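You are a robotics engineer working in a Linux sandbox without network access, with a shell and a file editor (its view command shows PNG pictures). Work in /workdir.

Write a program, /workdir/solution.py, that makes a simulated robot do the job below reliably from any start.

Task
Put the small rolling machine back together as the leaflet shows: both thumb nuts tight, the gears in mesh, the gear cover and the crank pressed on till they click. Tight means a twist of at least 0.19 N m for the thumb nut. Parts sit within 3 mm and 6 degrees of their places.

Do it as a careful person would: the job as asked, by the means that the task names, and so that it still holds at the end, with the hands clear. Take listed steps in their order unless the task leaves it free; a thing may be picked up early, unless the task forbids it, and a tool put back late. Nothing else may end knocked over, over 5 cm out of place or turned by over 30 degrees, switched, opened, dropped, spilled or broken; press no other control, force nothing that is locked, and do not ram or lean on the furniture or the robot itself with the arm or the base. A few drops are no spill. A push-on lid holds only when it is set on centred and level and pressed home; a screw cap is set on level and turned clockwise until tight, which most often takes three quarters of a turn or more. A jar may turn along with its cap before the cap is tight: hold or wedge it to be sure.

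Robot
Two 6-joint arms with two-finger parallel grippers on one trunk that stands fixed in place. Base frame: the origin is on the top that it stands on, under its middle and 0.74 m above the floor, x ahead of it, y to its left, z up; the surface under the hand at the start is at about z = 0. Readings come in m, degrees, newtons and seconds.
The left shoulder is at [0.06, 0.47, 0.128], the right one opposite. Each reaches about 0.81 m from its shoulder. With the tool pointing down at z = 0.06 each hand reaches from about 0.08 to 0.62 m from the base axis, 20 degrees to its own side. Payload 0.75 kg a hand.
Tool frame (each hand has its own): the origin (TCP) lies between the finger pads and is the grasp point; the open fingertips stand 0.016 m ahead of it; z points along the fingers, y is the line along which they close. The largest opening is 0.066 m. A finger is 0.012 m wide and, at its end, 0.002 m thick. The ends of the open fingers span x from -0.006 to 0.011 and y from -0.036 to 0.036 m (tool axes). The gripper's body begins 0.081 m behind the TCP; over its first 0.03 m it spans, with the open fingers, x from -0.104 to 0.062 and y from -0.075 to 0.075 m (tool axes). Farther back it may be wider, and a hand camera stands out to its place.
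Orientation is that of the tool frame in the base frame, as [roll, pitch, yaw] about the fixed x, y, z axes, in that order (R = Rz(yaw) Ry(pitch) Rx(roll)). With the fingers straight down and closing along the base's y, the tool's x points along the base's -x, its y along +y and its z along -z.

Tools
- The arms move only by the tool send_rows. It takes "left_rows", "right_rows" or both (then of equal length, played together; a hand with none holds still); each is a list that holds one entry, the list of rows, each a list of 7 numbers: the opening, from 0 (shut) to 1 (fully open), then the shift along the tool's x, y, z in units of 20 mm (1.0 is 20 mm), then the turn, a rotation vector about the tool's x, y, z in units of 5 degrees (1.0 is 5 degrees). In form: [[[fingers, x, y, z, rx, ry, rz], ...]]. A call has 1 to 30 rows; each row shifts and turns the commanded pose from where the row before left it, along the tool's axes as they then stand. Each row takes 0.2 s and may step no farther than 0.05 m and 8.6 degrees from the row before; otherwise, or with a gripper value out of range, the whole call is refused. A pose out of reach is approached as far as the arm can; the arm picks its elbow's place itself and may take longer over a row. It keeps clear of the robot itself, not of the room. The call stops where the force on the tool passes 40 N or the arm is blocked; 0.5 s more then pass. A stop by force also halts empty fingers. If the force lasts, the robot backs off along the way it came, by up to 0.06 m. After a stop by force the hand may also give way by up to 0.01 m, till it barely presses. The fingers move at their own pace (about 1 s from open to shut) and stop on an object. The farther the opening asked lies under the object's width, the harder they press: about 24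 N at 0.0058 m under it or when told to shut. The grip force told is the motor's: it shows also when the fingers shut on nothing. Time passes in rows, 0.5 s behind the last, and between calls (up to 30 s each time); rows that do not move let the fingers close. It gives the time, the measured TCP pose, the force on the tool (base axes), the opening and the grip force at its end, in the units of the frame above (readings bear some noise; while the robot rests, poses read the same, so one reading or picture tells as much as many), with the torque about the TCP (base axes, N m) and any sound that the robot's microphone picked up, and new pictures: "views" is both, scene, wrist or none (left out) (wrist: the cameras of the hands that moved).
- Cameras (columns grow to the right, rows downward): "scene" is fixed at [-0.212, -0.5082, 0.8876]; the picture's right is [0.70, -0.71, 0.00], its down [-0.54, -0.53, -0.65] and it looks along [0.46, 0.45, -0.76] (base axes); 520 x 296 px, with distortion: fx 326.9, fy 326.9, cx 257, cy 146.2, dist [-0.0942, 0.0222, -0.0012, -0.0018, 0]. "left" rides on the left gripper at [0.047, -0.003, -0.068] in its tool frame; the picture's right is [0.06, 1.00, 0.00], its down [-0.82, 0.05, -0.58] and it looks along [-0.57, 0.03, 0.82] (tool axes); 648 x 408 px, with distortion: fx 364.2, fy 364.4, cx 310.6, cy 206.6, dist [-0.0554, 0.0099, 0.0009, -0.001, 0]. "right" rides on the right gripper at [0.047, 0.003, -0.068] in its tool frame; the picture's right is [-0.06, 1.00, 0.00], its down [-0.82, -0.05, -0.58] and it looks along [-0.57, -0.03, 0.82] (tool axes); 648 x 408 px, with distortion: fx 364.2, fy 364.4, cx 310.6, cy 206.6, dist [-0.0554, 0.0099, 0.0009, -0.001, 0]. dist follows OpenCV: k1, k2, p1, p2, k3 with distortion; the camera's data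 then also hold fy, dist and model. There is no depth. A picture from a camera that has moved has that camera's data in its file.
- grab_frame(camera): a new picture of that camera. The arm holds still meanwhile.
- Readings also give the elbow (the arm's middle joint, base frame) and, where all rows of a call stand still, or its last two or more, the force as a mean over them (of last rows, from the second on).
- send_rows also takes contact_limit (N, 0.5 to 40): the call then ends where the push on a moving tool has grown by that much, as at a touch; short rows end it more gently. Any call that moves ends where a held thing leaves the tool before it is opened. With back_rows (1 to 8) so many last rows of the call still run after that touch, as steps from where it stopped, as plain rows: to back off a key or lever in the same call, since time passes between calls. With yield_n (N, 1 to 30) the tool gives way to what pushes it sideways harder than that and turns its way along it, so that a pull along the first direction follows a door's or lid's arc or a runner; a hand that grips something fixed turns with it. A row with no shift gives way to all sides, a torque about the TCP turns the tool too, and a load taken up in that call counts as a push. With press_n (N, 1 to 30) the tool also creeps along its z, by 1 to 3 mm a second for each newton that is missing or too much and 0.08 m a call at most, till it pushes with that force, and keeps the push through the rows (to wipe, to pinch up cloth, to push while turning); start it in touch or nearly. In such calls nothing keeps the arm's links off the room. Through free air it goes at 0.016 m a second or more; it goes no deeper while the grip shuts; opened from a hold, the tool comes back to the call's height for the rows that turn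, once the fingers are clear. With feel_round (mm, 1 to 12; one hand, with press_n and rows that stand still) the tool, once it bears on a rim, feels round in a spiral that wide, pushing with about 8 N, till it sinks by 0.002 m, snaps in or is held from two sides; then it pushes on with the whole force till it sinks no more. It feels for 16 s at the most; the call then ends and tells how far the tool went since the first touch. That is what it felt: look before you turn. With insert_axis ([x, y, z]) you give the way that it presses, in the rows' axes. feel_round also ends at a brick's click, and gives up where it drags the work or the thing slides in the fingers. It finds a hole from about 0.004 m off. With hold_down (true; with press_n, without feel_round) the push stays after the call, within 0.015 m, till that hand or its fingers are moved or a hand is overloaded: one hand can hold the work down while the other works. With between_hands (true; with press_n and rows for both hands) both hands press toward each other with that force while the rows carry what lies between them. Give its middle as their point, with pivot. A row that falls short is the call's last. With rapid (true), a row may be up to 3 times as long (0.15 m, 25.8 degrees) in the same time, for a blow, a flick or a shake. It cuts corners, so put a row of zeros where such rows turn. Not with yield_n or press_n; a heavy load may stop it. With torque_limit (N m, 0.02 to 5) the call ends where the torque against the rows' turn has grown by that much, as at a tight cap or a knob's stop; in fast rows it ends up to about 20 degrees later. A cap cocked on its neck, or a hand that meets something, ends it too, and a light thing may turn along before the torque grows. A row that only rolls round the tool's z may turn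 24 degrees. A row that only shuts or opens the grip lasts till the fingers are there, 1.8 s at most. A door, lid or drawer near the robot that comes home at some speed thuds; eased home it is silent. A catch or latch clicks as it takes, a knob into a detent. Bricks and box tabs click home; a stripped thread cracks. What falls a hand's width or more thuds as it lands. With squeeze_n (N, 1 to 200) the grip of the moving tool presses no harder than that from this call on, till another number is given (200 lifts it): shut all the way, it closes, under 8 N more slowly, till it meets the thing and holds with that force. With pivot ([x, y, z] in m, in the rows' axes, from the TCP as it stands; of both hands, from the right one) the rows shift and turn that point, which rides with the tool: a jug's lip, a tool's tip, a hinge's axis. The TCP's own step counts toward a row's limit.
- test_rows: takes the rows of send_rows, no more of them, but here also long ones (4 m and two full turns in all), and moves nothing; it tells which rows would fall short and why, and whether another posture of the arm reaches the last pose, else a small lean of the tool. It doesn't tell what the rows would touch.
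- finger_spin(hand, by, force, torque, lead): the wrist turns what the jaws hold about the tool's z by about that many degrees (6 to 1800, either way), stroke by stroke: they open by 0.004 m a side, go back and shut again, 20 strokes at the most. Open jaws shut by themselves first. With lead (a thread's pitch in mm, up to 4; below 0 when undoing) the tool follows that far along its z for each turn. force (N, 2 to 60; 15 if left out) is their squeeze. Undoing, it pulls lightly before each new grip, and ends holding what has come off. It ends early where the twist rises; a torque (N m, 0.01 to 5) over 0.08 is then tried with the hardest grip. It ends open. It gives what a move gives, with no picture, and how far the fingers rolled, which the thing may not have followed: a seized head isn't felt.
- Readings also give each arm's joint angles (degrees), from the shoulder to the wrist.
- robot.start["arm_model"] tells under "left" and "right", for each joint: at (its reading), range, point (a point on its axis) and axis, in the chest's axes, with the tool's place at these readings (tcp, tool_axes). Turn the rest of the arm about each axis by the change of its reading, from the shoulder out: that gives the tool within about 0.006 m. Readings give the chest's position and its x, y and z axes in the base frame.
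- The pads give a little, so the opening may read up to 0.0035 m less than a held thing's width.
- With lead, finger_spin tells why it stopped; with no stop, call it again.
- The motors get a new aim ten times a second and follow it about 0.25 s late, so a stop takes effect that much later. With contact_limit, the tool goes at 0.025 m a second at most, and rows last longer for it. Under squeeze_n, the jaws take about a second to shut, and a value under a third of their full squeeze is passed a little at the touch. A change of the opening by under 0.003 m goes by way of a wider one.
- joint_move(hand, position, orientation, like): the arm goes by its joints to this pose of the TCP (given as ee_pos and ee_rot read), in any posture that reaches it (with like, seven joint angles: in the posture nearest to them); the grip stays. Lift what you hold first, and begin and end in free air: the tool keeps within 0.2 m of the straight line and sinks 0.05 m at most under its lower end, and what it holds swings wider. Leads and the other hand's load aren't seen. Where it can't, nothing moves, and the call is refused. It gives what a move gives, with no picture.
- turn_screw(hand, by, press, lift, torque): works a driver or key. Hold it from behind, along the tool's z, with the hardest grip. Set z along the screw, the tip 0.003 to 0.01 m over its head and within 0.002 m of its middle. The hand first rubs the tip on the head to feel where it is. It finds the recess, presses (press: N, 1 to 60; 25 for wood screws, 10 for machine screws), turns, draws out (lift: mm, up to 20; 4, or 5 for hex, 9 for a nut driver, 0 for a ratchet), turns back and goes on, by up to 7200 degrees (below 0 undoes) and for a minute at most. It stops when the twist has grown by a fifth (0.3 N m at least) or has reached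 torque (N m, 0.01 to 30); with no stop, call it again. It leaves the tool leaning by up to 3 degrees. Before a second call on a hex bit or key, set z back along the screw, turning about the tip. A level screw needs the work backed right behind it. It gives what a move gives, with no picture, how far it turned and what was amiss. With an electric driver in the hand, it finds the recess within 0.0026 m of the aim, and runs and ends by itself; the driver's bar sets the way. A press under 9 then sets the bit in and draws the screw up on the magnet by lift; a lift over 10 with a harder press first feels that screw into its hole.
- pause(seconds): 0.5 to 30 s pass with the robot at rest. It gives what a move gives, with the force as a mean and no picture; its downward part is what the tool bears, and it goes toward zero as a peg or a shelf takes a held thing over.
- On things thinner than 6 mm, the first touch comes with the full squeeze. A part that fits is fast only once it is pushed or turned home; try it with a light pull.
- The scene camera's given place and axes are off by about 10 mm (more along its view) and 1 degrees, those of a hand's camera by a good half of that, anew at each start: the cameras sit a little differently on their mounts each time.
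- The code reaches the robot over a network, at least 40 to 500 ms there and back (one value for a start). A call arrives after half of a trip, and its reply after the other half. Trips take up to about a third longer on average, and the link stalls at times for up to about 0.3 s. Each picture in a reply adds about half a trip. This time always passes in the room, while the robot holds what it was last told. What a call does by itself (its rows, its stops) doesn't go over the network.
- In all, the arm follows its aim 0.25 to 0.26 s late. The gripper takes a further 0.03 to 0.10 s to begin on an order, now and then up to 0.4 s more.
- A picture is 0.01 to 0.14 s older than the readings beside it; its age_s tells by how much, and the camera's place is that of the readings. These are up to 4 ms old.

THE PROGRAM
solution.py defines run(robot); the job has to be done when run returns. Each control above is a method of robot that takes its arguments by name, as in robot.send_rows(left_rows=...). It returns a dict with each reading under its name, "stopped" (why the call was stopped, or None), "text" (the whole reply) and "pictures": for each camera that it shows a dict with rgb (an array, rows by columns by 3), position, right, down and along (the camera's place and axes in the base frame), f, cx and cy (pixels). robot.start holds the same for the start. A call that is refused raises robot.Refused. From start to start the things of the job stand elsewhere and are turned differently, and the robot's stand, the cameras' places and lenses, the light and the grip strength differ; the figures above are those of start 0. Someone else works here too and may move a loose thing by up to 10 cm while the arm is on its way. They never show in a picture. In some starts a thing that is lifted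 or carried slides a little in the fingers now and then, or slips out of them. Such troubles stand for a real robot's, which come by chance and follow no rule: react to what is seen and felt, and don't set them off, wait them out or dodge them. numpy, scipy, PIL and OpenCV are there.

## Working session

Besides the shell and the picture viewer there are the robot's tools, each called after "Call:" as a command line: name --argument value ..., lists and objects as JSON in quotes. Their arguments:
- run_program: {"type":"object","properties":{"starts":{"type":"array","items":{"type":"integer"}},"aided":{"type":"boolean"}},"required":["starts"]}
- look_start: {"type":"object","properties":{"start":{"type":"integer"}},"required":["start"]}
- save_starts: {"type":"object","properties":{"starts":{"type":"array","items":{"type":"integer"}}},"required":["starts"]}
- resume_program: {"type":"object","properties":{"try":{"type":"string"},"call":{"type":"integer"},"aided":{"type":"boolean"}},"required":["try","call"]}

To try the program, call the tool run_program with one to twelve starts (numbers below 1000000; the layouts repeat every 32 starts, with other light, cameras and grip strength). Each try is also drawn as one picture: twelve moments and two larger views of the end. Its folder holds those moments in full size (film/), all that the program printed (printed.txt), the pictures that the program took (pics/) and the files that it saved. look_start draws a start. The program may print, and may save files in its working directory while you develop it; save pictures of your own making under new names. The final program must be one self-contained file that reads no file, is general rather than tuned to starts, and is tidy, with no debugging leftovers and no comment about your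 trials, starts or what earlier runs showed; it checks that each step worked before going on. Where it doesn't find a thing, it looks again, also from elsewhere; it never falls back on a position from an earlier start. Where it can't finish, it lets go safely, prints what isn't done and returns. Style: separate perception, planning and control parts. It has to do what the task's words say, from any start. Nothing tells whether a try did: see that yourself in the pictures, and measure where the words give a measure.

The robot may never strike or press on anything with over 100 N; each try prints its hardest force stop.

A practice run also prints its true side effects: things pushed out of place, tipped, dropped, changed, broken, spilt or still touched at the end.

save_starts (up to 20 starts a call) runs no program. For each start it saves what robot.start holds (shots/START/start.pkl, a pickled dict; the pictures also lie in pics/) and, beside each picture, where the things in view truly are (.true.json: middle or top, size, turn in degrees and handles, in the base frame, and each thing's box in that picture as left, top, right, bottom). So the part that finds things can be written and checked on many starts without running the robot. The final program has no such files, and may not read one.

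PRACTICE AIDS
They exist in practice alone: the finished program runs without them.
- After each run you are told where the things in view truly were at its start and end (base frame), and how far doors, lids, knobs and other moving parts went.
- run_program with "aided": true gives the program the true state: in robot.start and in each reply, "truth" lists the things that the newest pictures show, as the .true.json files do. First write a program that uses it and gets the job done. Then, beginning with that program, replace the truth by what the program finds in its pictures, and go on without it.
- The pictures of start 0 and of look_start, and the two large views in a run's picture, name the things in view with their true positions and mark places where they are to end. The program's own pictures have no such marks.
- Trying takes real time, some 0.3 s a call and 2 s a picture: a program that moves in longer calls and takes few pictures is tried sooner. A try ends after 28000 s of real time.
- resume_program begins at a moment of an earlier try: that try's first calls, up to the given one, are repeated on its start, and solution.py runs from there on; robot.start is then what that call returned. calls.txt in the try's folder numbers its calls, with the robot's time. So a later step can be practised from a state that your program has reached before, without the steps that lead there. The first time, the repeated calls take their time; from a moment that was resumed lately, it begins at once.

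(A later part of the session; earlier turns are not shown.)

View /tmp/m.png

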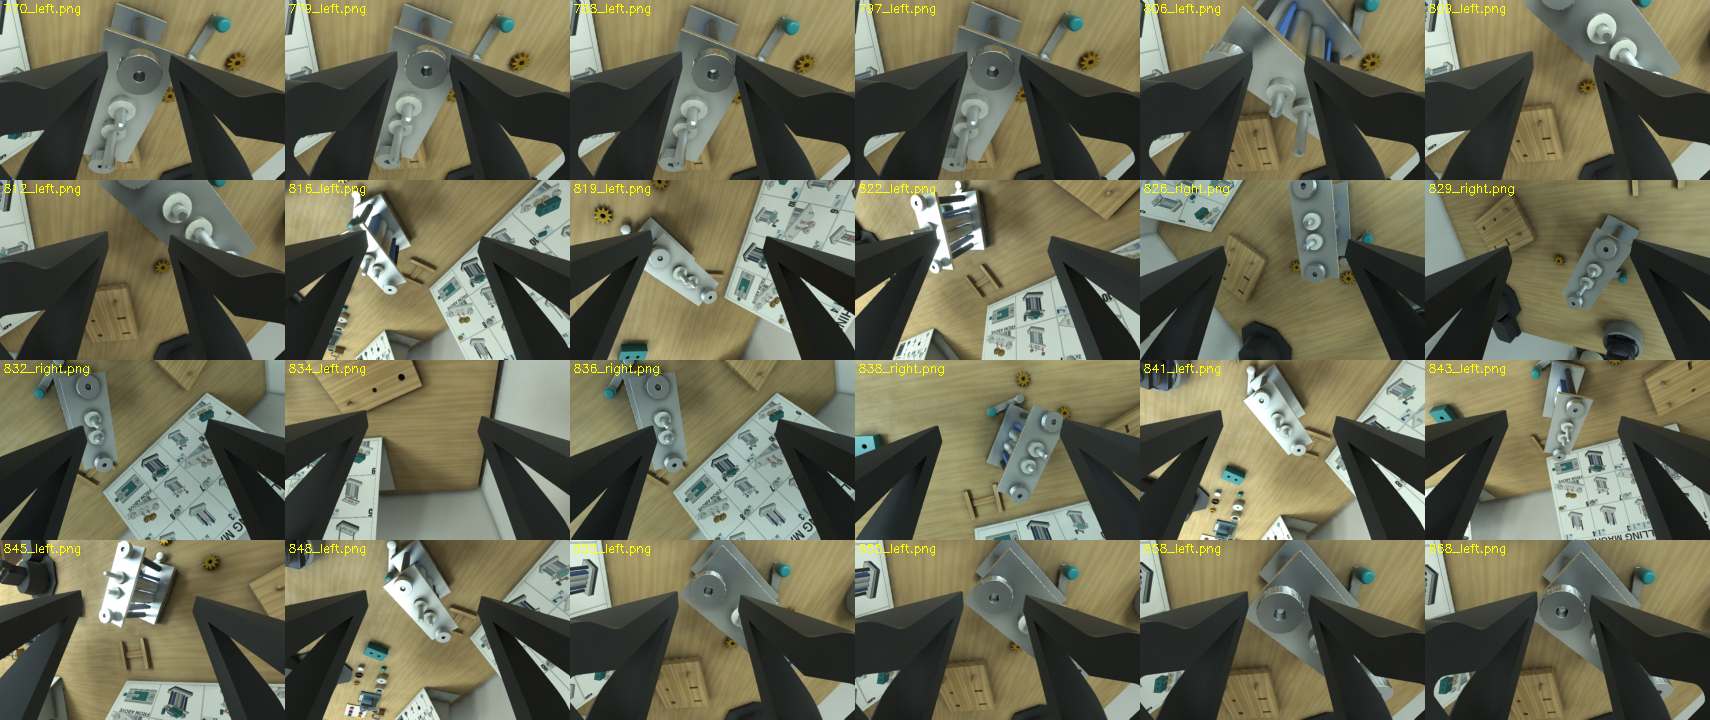

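Call:
run_program --starts '[165,166,167,168]'

```text
start 165: the program ran to its end; ended at 1546 s after 832 calls; force stops 0; side effects: none; picture: runs/064_start165/film.png
truly, at the start (base frame, m): end housing middle [0.185, 0.114, 0.078], turned -74.0 degrees; long roller middle [0.309, 0.5, 0.093], turned -90.0 degrees; short roller middle [0.309, 0.44, 0.085], turned -90.0 degrees; side plate middle [0.31, 0.008, 0.015], turned -89.0 degrees; blue wiper middle [0.239, 0.503, 0.066], turned -90.0 degrees; spacer tube middle [0.309, 0.38, 0.075], turned -90.0 degrees; nylon bush middle [0.106, 0.117, 0.007], turned 108.0 degrees; brass gear middle [0.384, 0.02, 0.005], turned 84.0 degrees; blue wiper middle [0.239, 0.441, 0.066], turned -90.0 degrees; spacer tube middle [0.239, 0.38, 0.075], turned -90.0 degrees; brass gear middle [0.2, 0.272, 0.005], turned 134.0 degrees; thumb nut middle [0.008, 0.184, 0.009], turned -47.0 degrees; thumb nut middle [0.292, 0.278, 0.009], turned -39.0 degrees; gear cover middle [0.162, -0.198, 0.013], turned 5.0 degrees; crank middle [0.348, 0.166, 0.018], turned 97.0 degrees; extruder leaflet middle [0.514, -0.55, 0.133], turned -90.0 degrees
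truly, at the end (base frame, m): end housing middle [0.184, 0.122, 0.078], turned -79.0 degrees; long roller middle [0.187, 0.109, 0.099], turned -168.0 degrees; short roller middle [0.182, 0.135, 0.091], turned -169.0 degrees; side plate middle [0.184, 0.123, 0.139], turned -79.0 degrees; blue wiper middle [0.19, 0.091, 0.074], turned -78.0 degrees; spacer tube middle [0.195, 0.07, 0.081], turned -139.0 degrees; blue wiper middle [0.178, 0.154, 0.074], turned -78.0 degrees; spacer tube middle [0.174, 0.176, 0.081], turned -139.0 degrees; thumb nut middle [0.195, 0.069, 0.15], turned -69.0 degrees; thumb nut middle [0.174, 0.175, 0.15], turned -124.0 degrees; gear cover middle [0.184, 0.123, 0.155], turned 101.0 degrees; crank middle [0.193, 0.077, 0.187], turned -79.0 degrees; clear barrel middle [0.24, -0.41, 0.056], turned -90.0 degrees; pine parts block middle [0.273, 0.44, 0.02], turned -90.0 degrees; extruder leaflet middle [0.514, -0.55, 0.133], turned -90.0 degrees; white piston middle [0.14, -0.29, 0.008], turned -90.0 degrees

start 166: the program ran to its end; ended at 1655 s after 875 calls; force stops 0; side effects: none; picture: runs/064_start166/film.png
truly, at the start (base frame, m): end housing middle [0.295, 0.129, 0.078], turned 84.0 degrees; long roller middle [0.366, 0.406, 0.093], turned -82.0 degrees; short roller middle [0.374, 0.346, 0.085], turned -82.0 degrees; side plate middle [0.382, -0.12, 0.015], turned -88.0 degrees; blue wiper middle [0.296, 0.396, 0.066], turned -82.0 degrees; spacer tube middle [0.383, 0.287, 0.075], turned -82.0 degrees; nylon bush middle [0.369, 0.044, 0.007], turned 142.0 degrees; brass gear middle [0.375, 0.1, 0.005], turned -143.0 degrees; blue wiper middle [0.305, 0.336, 0.066], turned -82.0 degrees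; spacer tube middle [0.314, 0.277, 0.075], turned -82.0 degrees; brass gear middle [0.178, 0.059, 0.005], turned -123.0 degrees; thumb nut middle [0.188, -0.043, 0.009], turned -150.0 degrees; thumb nut middle [0.167, -0.247, 0.009], turned 73.0 degrees; gear cover middle [0.258, -0.199, 0.013], turned 160.0 degrees; crank middle [0.109, 0.196, 0.018], turned 102.0 degrees; pine parts block middle [0.34, 0.341, 0.02], turned -82.0 degrees
truly, at the end (base frame, m): end housing middle [0.294, 0.129, 0.078], turned 83.0 degrees; long roller middle [0.296, 0.143, 0.099], turned -128.0 degrees; short roller middle [0.293, 0.117, 0.091], turned -173.0 degrees; side plate middle [0.294, 0.13, 0.139], turned -97.0 degrees; blue wiper middle [0.298, 0.161, 0.074], turned 83.0 degrees; spacer tube middle [0.301, 0.183, 0.081], turned -141.0 degrees; blue wiper middle [0.291, 0.098, 0.074], turned -97.0 degrees; spacer tube middle [0.288, 0.076, 0.081], turned -140.0 degrees; thumb nut middle [0.301, 0.183, 0.15], turned -164.0 degrees; thumb nut middle [0.288, 0.076, 0.15], turned 23.0 degrees; gear cover middle [0.294, 0.13, 0.155], turned 83.0 degrees; crank middle [0.3, 0.176, 0.187], turned 83.0 degrees; clear barrel middle [0.29, -0.51, 0.056], turned -90.0 degrees; knurled head middle [0.28, -0.43, 0.011], turned -90.0 degrees; pine parts block middle [0.337, 0.343, 0.02], turned -82.0 degrees; brass die middle [0.19, -0.52, 0.006], turned -90.0 degrees

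start 167: the program ran to its end; ended at 1683 s after 889 calls; force stops 0; side effects: none; picture: runs/064_start167/film.png
truly, at the start (base frame, m): end housing middle [0.282, 0.131, 0.078], turned -104.0 degrees; long roller middle [0.286, 0.366, 0.093], turned -119.0 degrees; short roller middle [0.257, 0.314, 0.085], turned -119.0 degrees; side plate middle [0.269, -0.068, 0.015], turned -104.0 degrees; blue wiper middle [0.225, 0.4, 0.066], turned -119.0 degrees; spacer tube middle [0.227, 0.261, 0.075], turned -119.0 degrees; nylon bush middle [0.39, 0.153, 0.007], turned -5.0 degrees; brass gear middle [0.16, 0.151, 0.005], turned -144.0 degrees; blue wiper middle [0.196, 0.348, 0.066], turned -119.0 degrees; spacer tube middle [0.166, 0.296, 0.075], turned -119.0 degrees; nylon bush middle [0.247, 0.031, 0.007], turned -13.0 degrees; thumb nut middle [0.199, 0.085, 0.009], turned -14.0 degrees; thumb nut middle [0.234, -0.237, 0.009], turned 95.0 degrees; gear cover middle [0.114, -0.244, 0.013], turned 95.0 degrees; crank middle [0.424, 0.352, 0.018], turned -32.0 degrees; clear barrel middle [0.29, -0.51, 0.056], turned -90.0 degrees
truly, at the end (base frame, m): end housing middle [0.282, 0.136, 0.078], turned -106.0 degrees; long roller middle [0.279, 0.124, 0.099], turned -167.0 degrees; short roller middle [0.286, 0.149, 0.091], turned 161.0 degrees; side plate middle [0.282, 0.137, 0.139], turned -106.0 degrees; blue wiper middle [0.292, 0.167, 0.074], turned -106.0 degrees; spacer tube middle [0.267, 0.085, 0.081], turned -167.0 degrees; blue wiper middle [0.274, 0.105, 0.074], turned 74.0 degrees; spacer tube middle [0.298, 0.188, 0.081], turned -2.0 degrees; thumb nut middle [0.267, 0.085, 0.15], turned -22.0 degrees;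 thumb nut middle [0.297, 0.188, 0.15], turned 47.0 degrees; gear cover middle [0.282, 0.137, 0.155], turned -107.0 degrees; crank middle [0.27, 0.092, 0.187], turned -106.0 degrees; clear barrel middle [0.29, -0.51, 0.056], turned -90.0 degrees; knurled head middle [0.28, -0.43, 0.011], turned -90.0 degrees; pine parts block middle [0.224, 0.333, 0.02], turned -119.0 degrees; seal ring middle [0.19, -0.455, 0.004], turned -90.0 degrees

start 168: the program ran to its end; ended at 2009 s after 1330 calls; force stops 0; side effects: none; picture: runs/064_start168/film.png
truly, at the start (base frame, m): end housing middle [0.231, 0.139, 0.078], turned -173.0 degrees; long roller middle [0.273, 0.376, 0.093], turned -77.0 degrees; short roller middle [0.287, 0.318, 0.085], turned -77.0 degrees; side plate middle [0.358, -0.011, 0.015], turned -101.0 degrees; blue wiper middle [0.205, 0.36, 0.066], turned -77.0 degrees; spacer tube middle [0.3, 0.259, 0.075], turned -77.0 degrees; blue wiper middle [0.219, 0.302, 0.066], turned -77.0 degrees; spacer tube middle [0.232, 0.243, 0.075], turned -77.0 degrees; brass gear middle [0.415, -0.191, 0.005], turned -65.0 degrees; thumb nut middle [0.16, -0.119, 0.009], turned 3.0 degrees; thumb nut middle [0.276, 0.056, 0.009], turned 16.0 degrees; gear cover middle [0.259, -0.189, 0.013], turned -158.0 degrees; crank middle [0.378, 0.158, 0.018], turned -3.0 degrees; pine rest middle [0.358, -0.011, 0.006], turned -101.0 degrees; pine parts block middle [0.253, 0.31, 0.02], turned -77.0 degrees; rolling machine leaflet middle [0.56, 0.082, 0.133], turned -92.0 degrees
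truly, at the end (base frame, m): end housing middle [0.228, 0.115, 0.078], turned -155.0 degrees; long roller middle [0.216, 0.109, 0.099], turned -36.0 degrees; short roller middle [0.239, 0.121, 0.091], turned -20.0 degrees; side plate middle [0.255, 0.153, 0.053], turned -65.0 degrees; blue wiper middle [0.257, 0.129, 0.074], turned 25.0 degrees; spacer tube middle [0.179, 0.093, 0.081], turned 173.0 degrees; nylon bush middle [0.215, -0.286, 0.007], turned 72.0 degrees; blue wiper middle [0.199, 0.102, 0.074], turned -155.0 degrees; spacer tube middle [0.277, 0.138, 0.081], turned -20.0 degrees; brass gear middle [0.415, -0.191, 0.005], turned -65.0 degrees; thumb nut middle [0.276, 0.056, 0.009], turned 16.0 degrees; gear cover middle [0.259, -0.189, 0.013], turned -158.0 degrees; crank middle [0.378, 0.158, 0.018], turned -3.0 degrees; clear barrel middle [0.29, -0.51, 0.056], turned -90.0 degrees; knurled head middle [0.28, -0.43, 0.011], turned -90.0 degrees; teal end cap middle [0.27, -0.365, 0.008], turned 90.0 degrees
Stopped: the side plate is lost. Not fitted: side plate, nylon bush, nylon bush, thumb nut, thumb nut, brass gear, brass gear, gear cover, crank.
```

View /workdir/runs/064_start168/film.png

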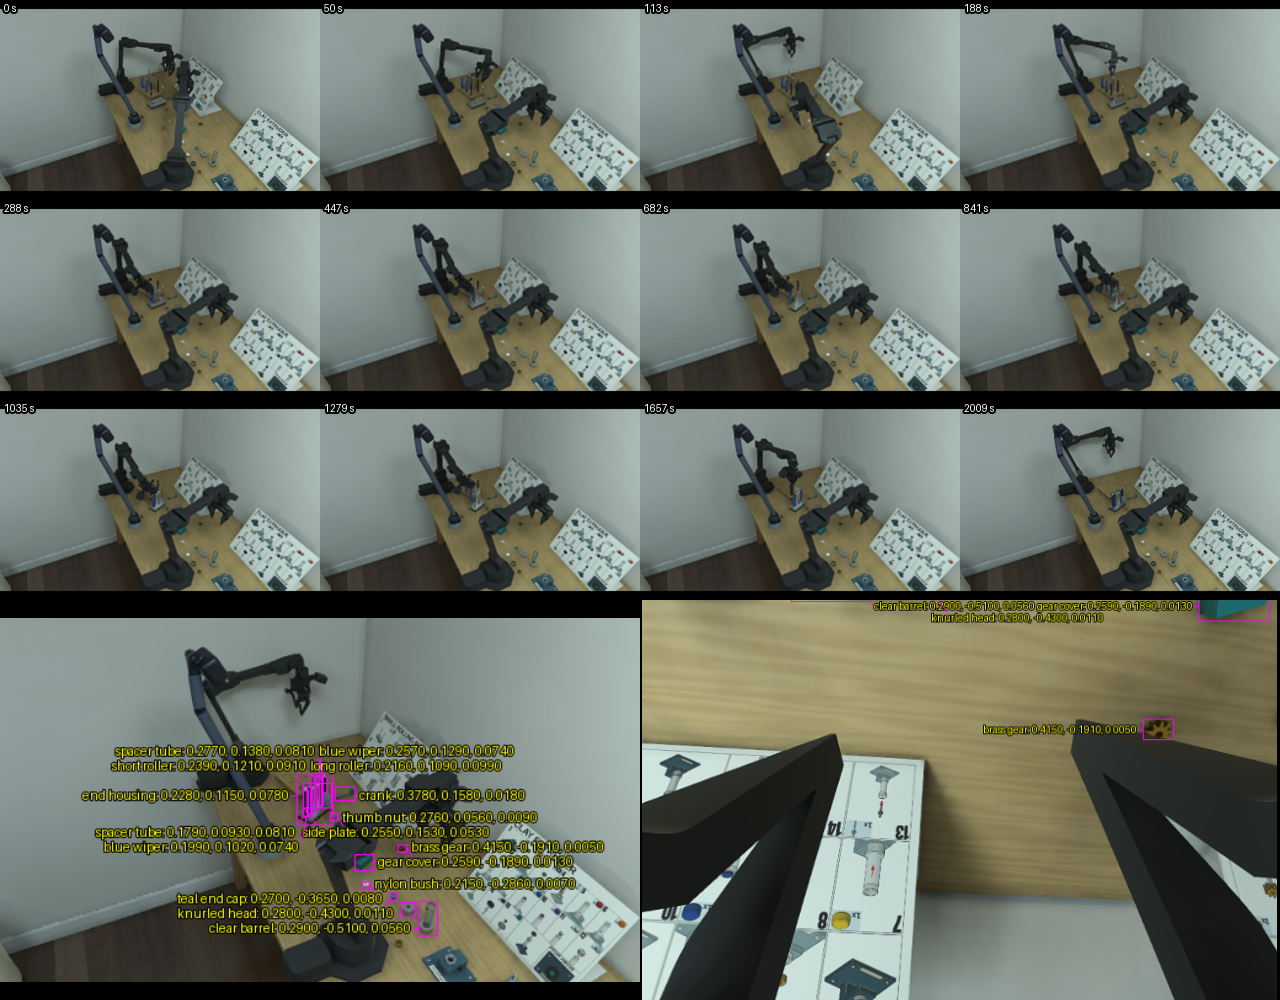

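```bash
cd /workdir; cmp solution.py /tmp/final_C.py; stat -c '%y %n' runs/063_start*/film.png runs/064_start*/film.png | cut -c12-19,36-
```

```text
00:00:00 runs/063_start161/film.png
00:00:00 runs/063_start164/film.png
00:00:00 runs/063_start173/film.png
00:00:00 runs/063_start175/film.png
00:00:00 runs/063_start176/film.png
00:00:00 runs/063_start187/film.png
00:00:00 runs/063_start190/film.png
00:00:00 runs/064_start165/film.png
00:00:00 runs/064_start166/film.png
00:00:00 runs/064_start167/film.png
00:00:00 runs/064_start168/film.png
```

Call:
run_program --starts '[169,170,171]'

```text
start 169: the program ran to its end; ended at 1659 s after 878 calls; force stops 0; side effects: none; picture: runs/065_start169/film.png
truly, at the start (base frame, m): end housing middle [0.088, 0.144, 0.078], turned -91.0 degrees; long roller middle [0.297, 0.351, 0.093], turned -99.0 degrees; short roller middle [0.288, 0.292, 0.085], turned -99.0 degrees; side plate middle [0.363, -0.108, 0.015], turned -102.0 degrees; blue wiper middle [0.228, 0.362, 0.066], turned -99.0 degrees; spacer tube middle [0.279, 0.233, 0.075], turned -99.0 degrees; nylon bush middle [0.14, 0.009, 0.007], turned 46.0 degrees; brass gear middle [0.081, -0.087, 0.005], turned -137.0 degrees; blue wiper middle [0.219, 0.302, 0.066], turned -99.0 degrees; spacer tube middle [0.21, 0.243, 0.075], turned -99.0 degrees; nylon bush middle [0.294, 0.139, 0.007], turned 48.0 degrees; brass gear middle [0.396, 0.175, 0.005], turned 95.0 degrees; thumb nut middle [0.335, 0.065, 0.009], turned 97.0 degrees; thumb nut middle [0.211, 0.168, 0.009], turned 163.0 degrees; gear cover middle [0.225, -0.238, 0.013], turned 95.0 degrees; crank middle [0.357, 0.282, 0.018], turned 88.0 degrees
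truly, at the end (base frame, m): end housing middle [0.086, 0.147, 0.078], turned -91.0 degrees; long roller middle [0.086, 0.133, 0.099], turned -167.0 degrees; short roller middle [0.087, 0.16, 0.091], turned -136.0 degrees; side plate middle [0.086, 0.147, 0.139], turned -92.0 degrees; blue wiper middle [0.085, 0.115, 0.074], turned 89.0 degrees; spacer tube middle [0.085, 0.093, 0.081], turned -135.0 degrees; blue wiper middle [0.087, 0.179, 0.074], turned 89.0 degrees; spacer tube middle [0.088, 0.201, 0.081], turned -134.0 degrees; thumb nut middle [0.088, 0.201, 0.15], turned 34.0 degrees; thumb nut middle [0.085, 0.093, 0.15], turned 101.0 degrees; gear cover middle [0.086, 0.147, 0.155], turned 88.0 degrees; crank middle [0.085, 0.1, 0.187], turned -92.0 degrees; clear barrel middle [0.29, -0.51, 0.056], turned -90.0 degrees; knurled head middle [0.28, -0.43, 0.011], turned -90.0 degrees; teal end cap middle [0.27, -0.365, 0.008], turned 90.0 degrees; white piston middle [0.19, -0.39, 0.008], turned -90.0 degrees

start 170: the program ran to its end; ended at 1885 s after 956 calls; force stops 0; side effects: none; picture: runs/065_start170/film.png
truly, at the start (base frame, m): end housing middle [0.193, 0.013, 0.078], turned -94.0 degrees; long roller middle [0.423, 0.334, 0.093], turned -121.0 degrees; short roller middle [0.392, 0.282, 0.085], turned -121.0 degrees; side plate middle [0.413, -0.115, 0.015], turned -111.0 degrees; blue wiper middle [0.362, 0.37, 0.066], turned -121.0 degrees; spacer tube middle [0.361, 0.231, 0.075], turned -121.0 degrees; nylon bush middle [0.366, 0.089, 0.007], turned 26.0 degrees; brass gear middle [0.293, -0.163, 0.005], turned -107.0 degrees; blue wiper middle [0.332, 0.318, 0.066], turned -121.0 degrees; spacer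 tube middle [0.301, 0.266, 0.075], turned -121.0 degrees; nylon bush middle [0.07, -0.068, 0.007], turned -122.0 degrees; brass gear middle [0.279, -0.016, 0.005], turned 172.0 degrees; thumb nut middle [0.43, 0.14, 0.009], turned 26.0 degrees; thumb nut middle [0.35, -0.219, 0.009], turned -67.0 degrees; gear cover middle [0.135, -0.194, 0.013], turned 49.0 degrees; pine parts block middle [0.362, 0.3, 0.02], turned -121.0 degrees
truly, at the end (base frame, m): end housing middle [0.201, 0.013, 0.078], turned -94.0 degrees; long roller middle [0.2, 0.0, 0.099], turned -169.0 degrees; short roller middle [0.202, 0.027, 0.091], turned 176.0 degrees; side plate middle [0.201, 0.014, 0.139], turned -94.0 degrees; blue wiper middle [0.203, 0.046, 0.074], turned 86.0 degrees; spacer tube middle [0.197, -0.04, 0.081], turned 12.0 degrees; blue wiper middle [0.199, -0.019, 0.074], turned 86.0 degrees; spacer tube middle [0.204, 0.068, 0.081], turned 177.0 degrees; thumb nut middle [0.204, 0.067, 0.15], turned -43.0 degrees; thumb nut middle [0.197, -0.04, 0.15], turned -74.0 degrees; gear cover middle [0.201, 0.014, 0.155], turned 86.0 degrees; crank middle [0.197, -0.033, 0.187], turned -94.0 degrees; clear barrel middle [0.34, -0.51, 0.056], turned -90.0 degrees; knurled head middle [0.33, -0.43, 0.011], turned -90.0 degrees; teal end cap middle [0.32, -0.365, 0.008], turned 90.0 degrees; white piston middle [0.24, -0.39, 0.008], turned -90.0 degrees

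start 171: the program ran to its end; ended at 1603 s after 884 calls; force stops 0; side effects: none; picture: runs/065_start171/film.png
truly, at the start (base frame, m): end housing middle [0.389, 0.188, 0.078], turned -155.0 degrees; long roller middle [0.378, 0.443, 0.093], turned -69.0 degrees; short roller middle [0.399, 0.387, 0.085], turned -69.0 degrees; side plate middle [0.385, 0.001, 0.015], turned -86.0 degrees; blue wiper middle [0.313, 0.418, 0.066], turned -69.0 degrees; spacer tube middle [0.421, 0.331, 0.075], turned -69.0 degrees; nylon bush middle [0.193, 0.225, 0.007], turned 128.0 degrees; brass gear middle [0.513, -0.112, 0.005], turned -50.0 degrees; blue wiper middle [0.334, 0.362, 0.066], turned -69.0 degrees; spacer tube middle [0.355, 0.306, 0.075], turned -69.0 degrees; nylon bush middle [0.112, 0.026, 0.007], turned -137.0 degrees; brass gear middle [0.468, 0.058, 0.005], turned -172.0 degrees; thumb nut middle [0.288, -0.002, 0.009], turned 117.0 degrees; thumb nut middle [0.28, -0.236, 0.009], turned -158.0 degrees; gear cover middle [0.219, -0.088, 0.013], turned 151.0 degrees; crank middle [0.255, 0.066, 0.018], turned -39.0 degrees
truly, at the end (base frame, m): end housing middle [0.386, 0.196, 0.078], turned -159.0 degrees; long roller middle [0.373, 0.191, 0.099], turned -101.0 degrees; short roller middle [0.398, 0.201, 0.091], turned -40.0 degrees; side plate middle [0.385, 0.196, 0.139], turned 20.0 degrees; blue wiper middle [0.355, 0.184, 0.074], turned -159.0 degrees; spacer tube middle [0.335, 0.177, 0.081], turned -22.0 degrees; blue wiper middle [0.415, 0.207, 0.074], turned 21.0 degrees; spacer tube middle [0.436, 0.215, 0.081], turned -21.0 degrees; thumb nut middle [0.335, 0.177, 0.15], turned 114.0 degrees; thumb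 nut middle [0.436, 0.215, 0.15], turned 159.0 degrees; gear cover middle [0.385, 0.196, 0.155], turned -159.0 degrees; crank middle [0.342, 0.179, 0.187], turned -159.0 degrees; clear barrel middle [0.34, -0.46, 0.056], turned -90.0 degrees; knurled head middle [0.33, -0.38, 0.011], turned -90.0 degrees; pine parts block middle [0.361, 0.376, 0.02], turned -70.0 degrees; brass die middle [0.24, -0.47, 0.006], turned -90.0 degrees
```

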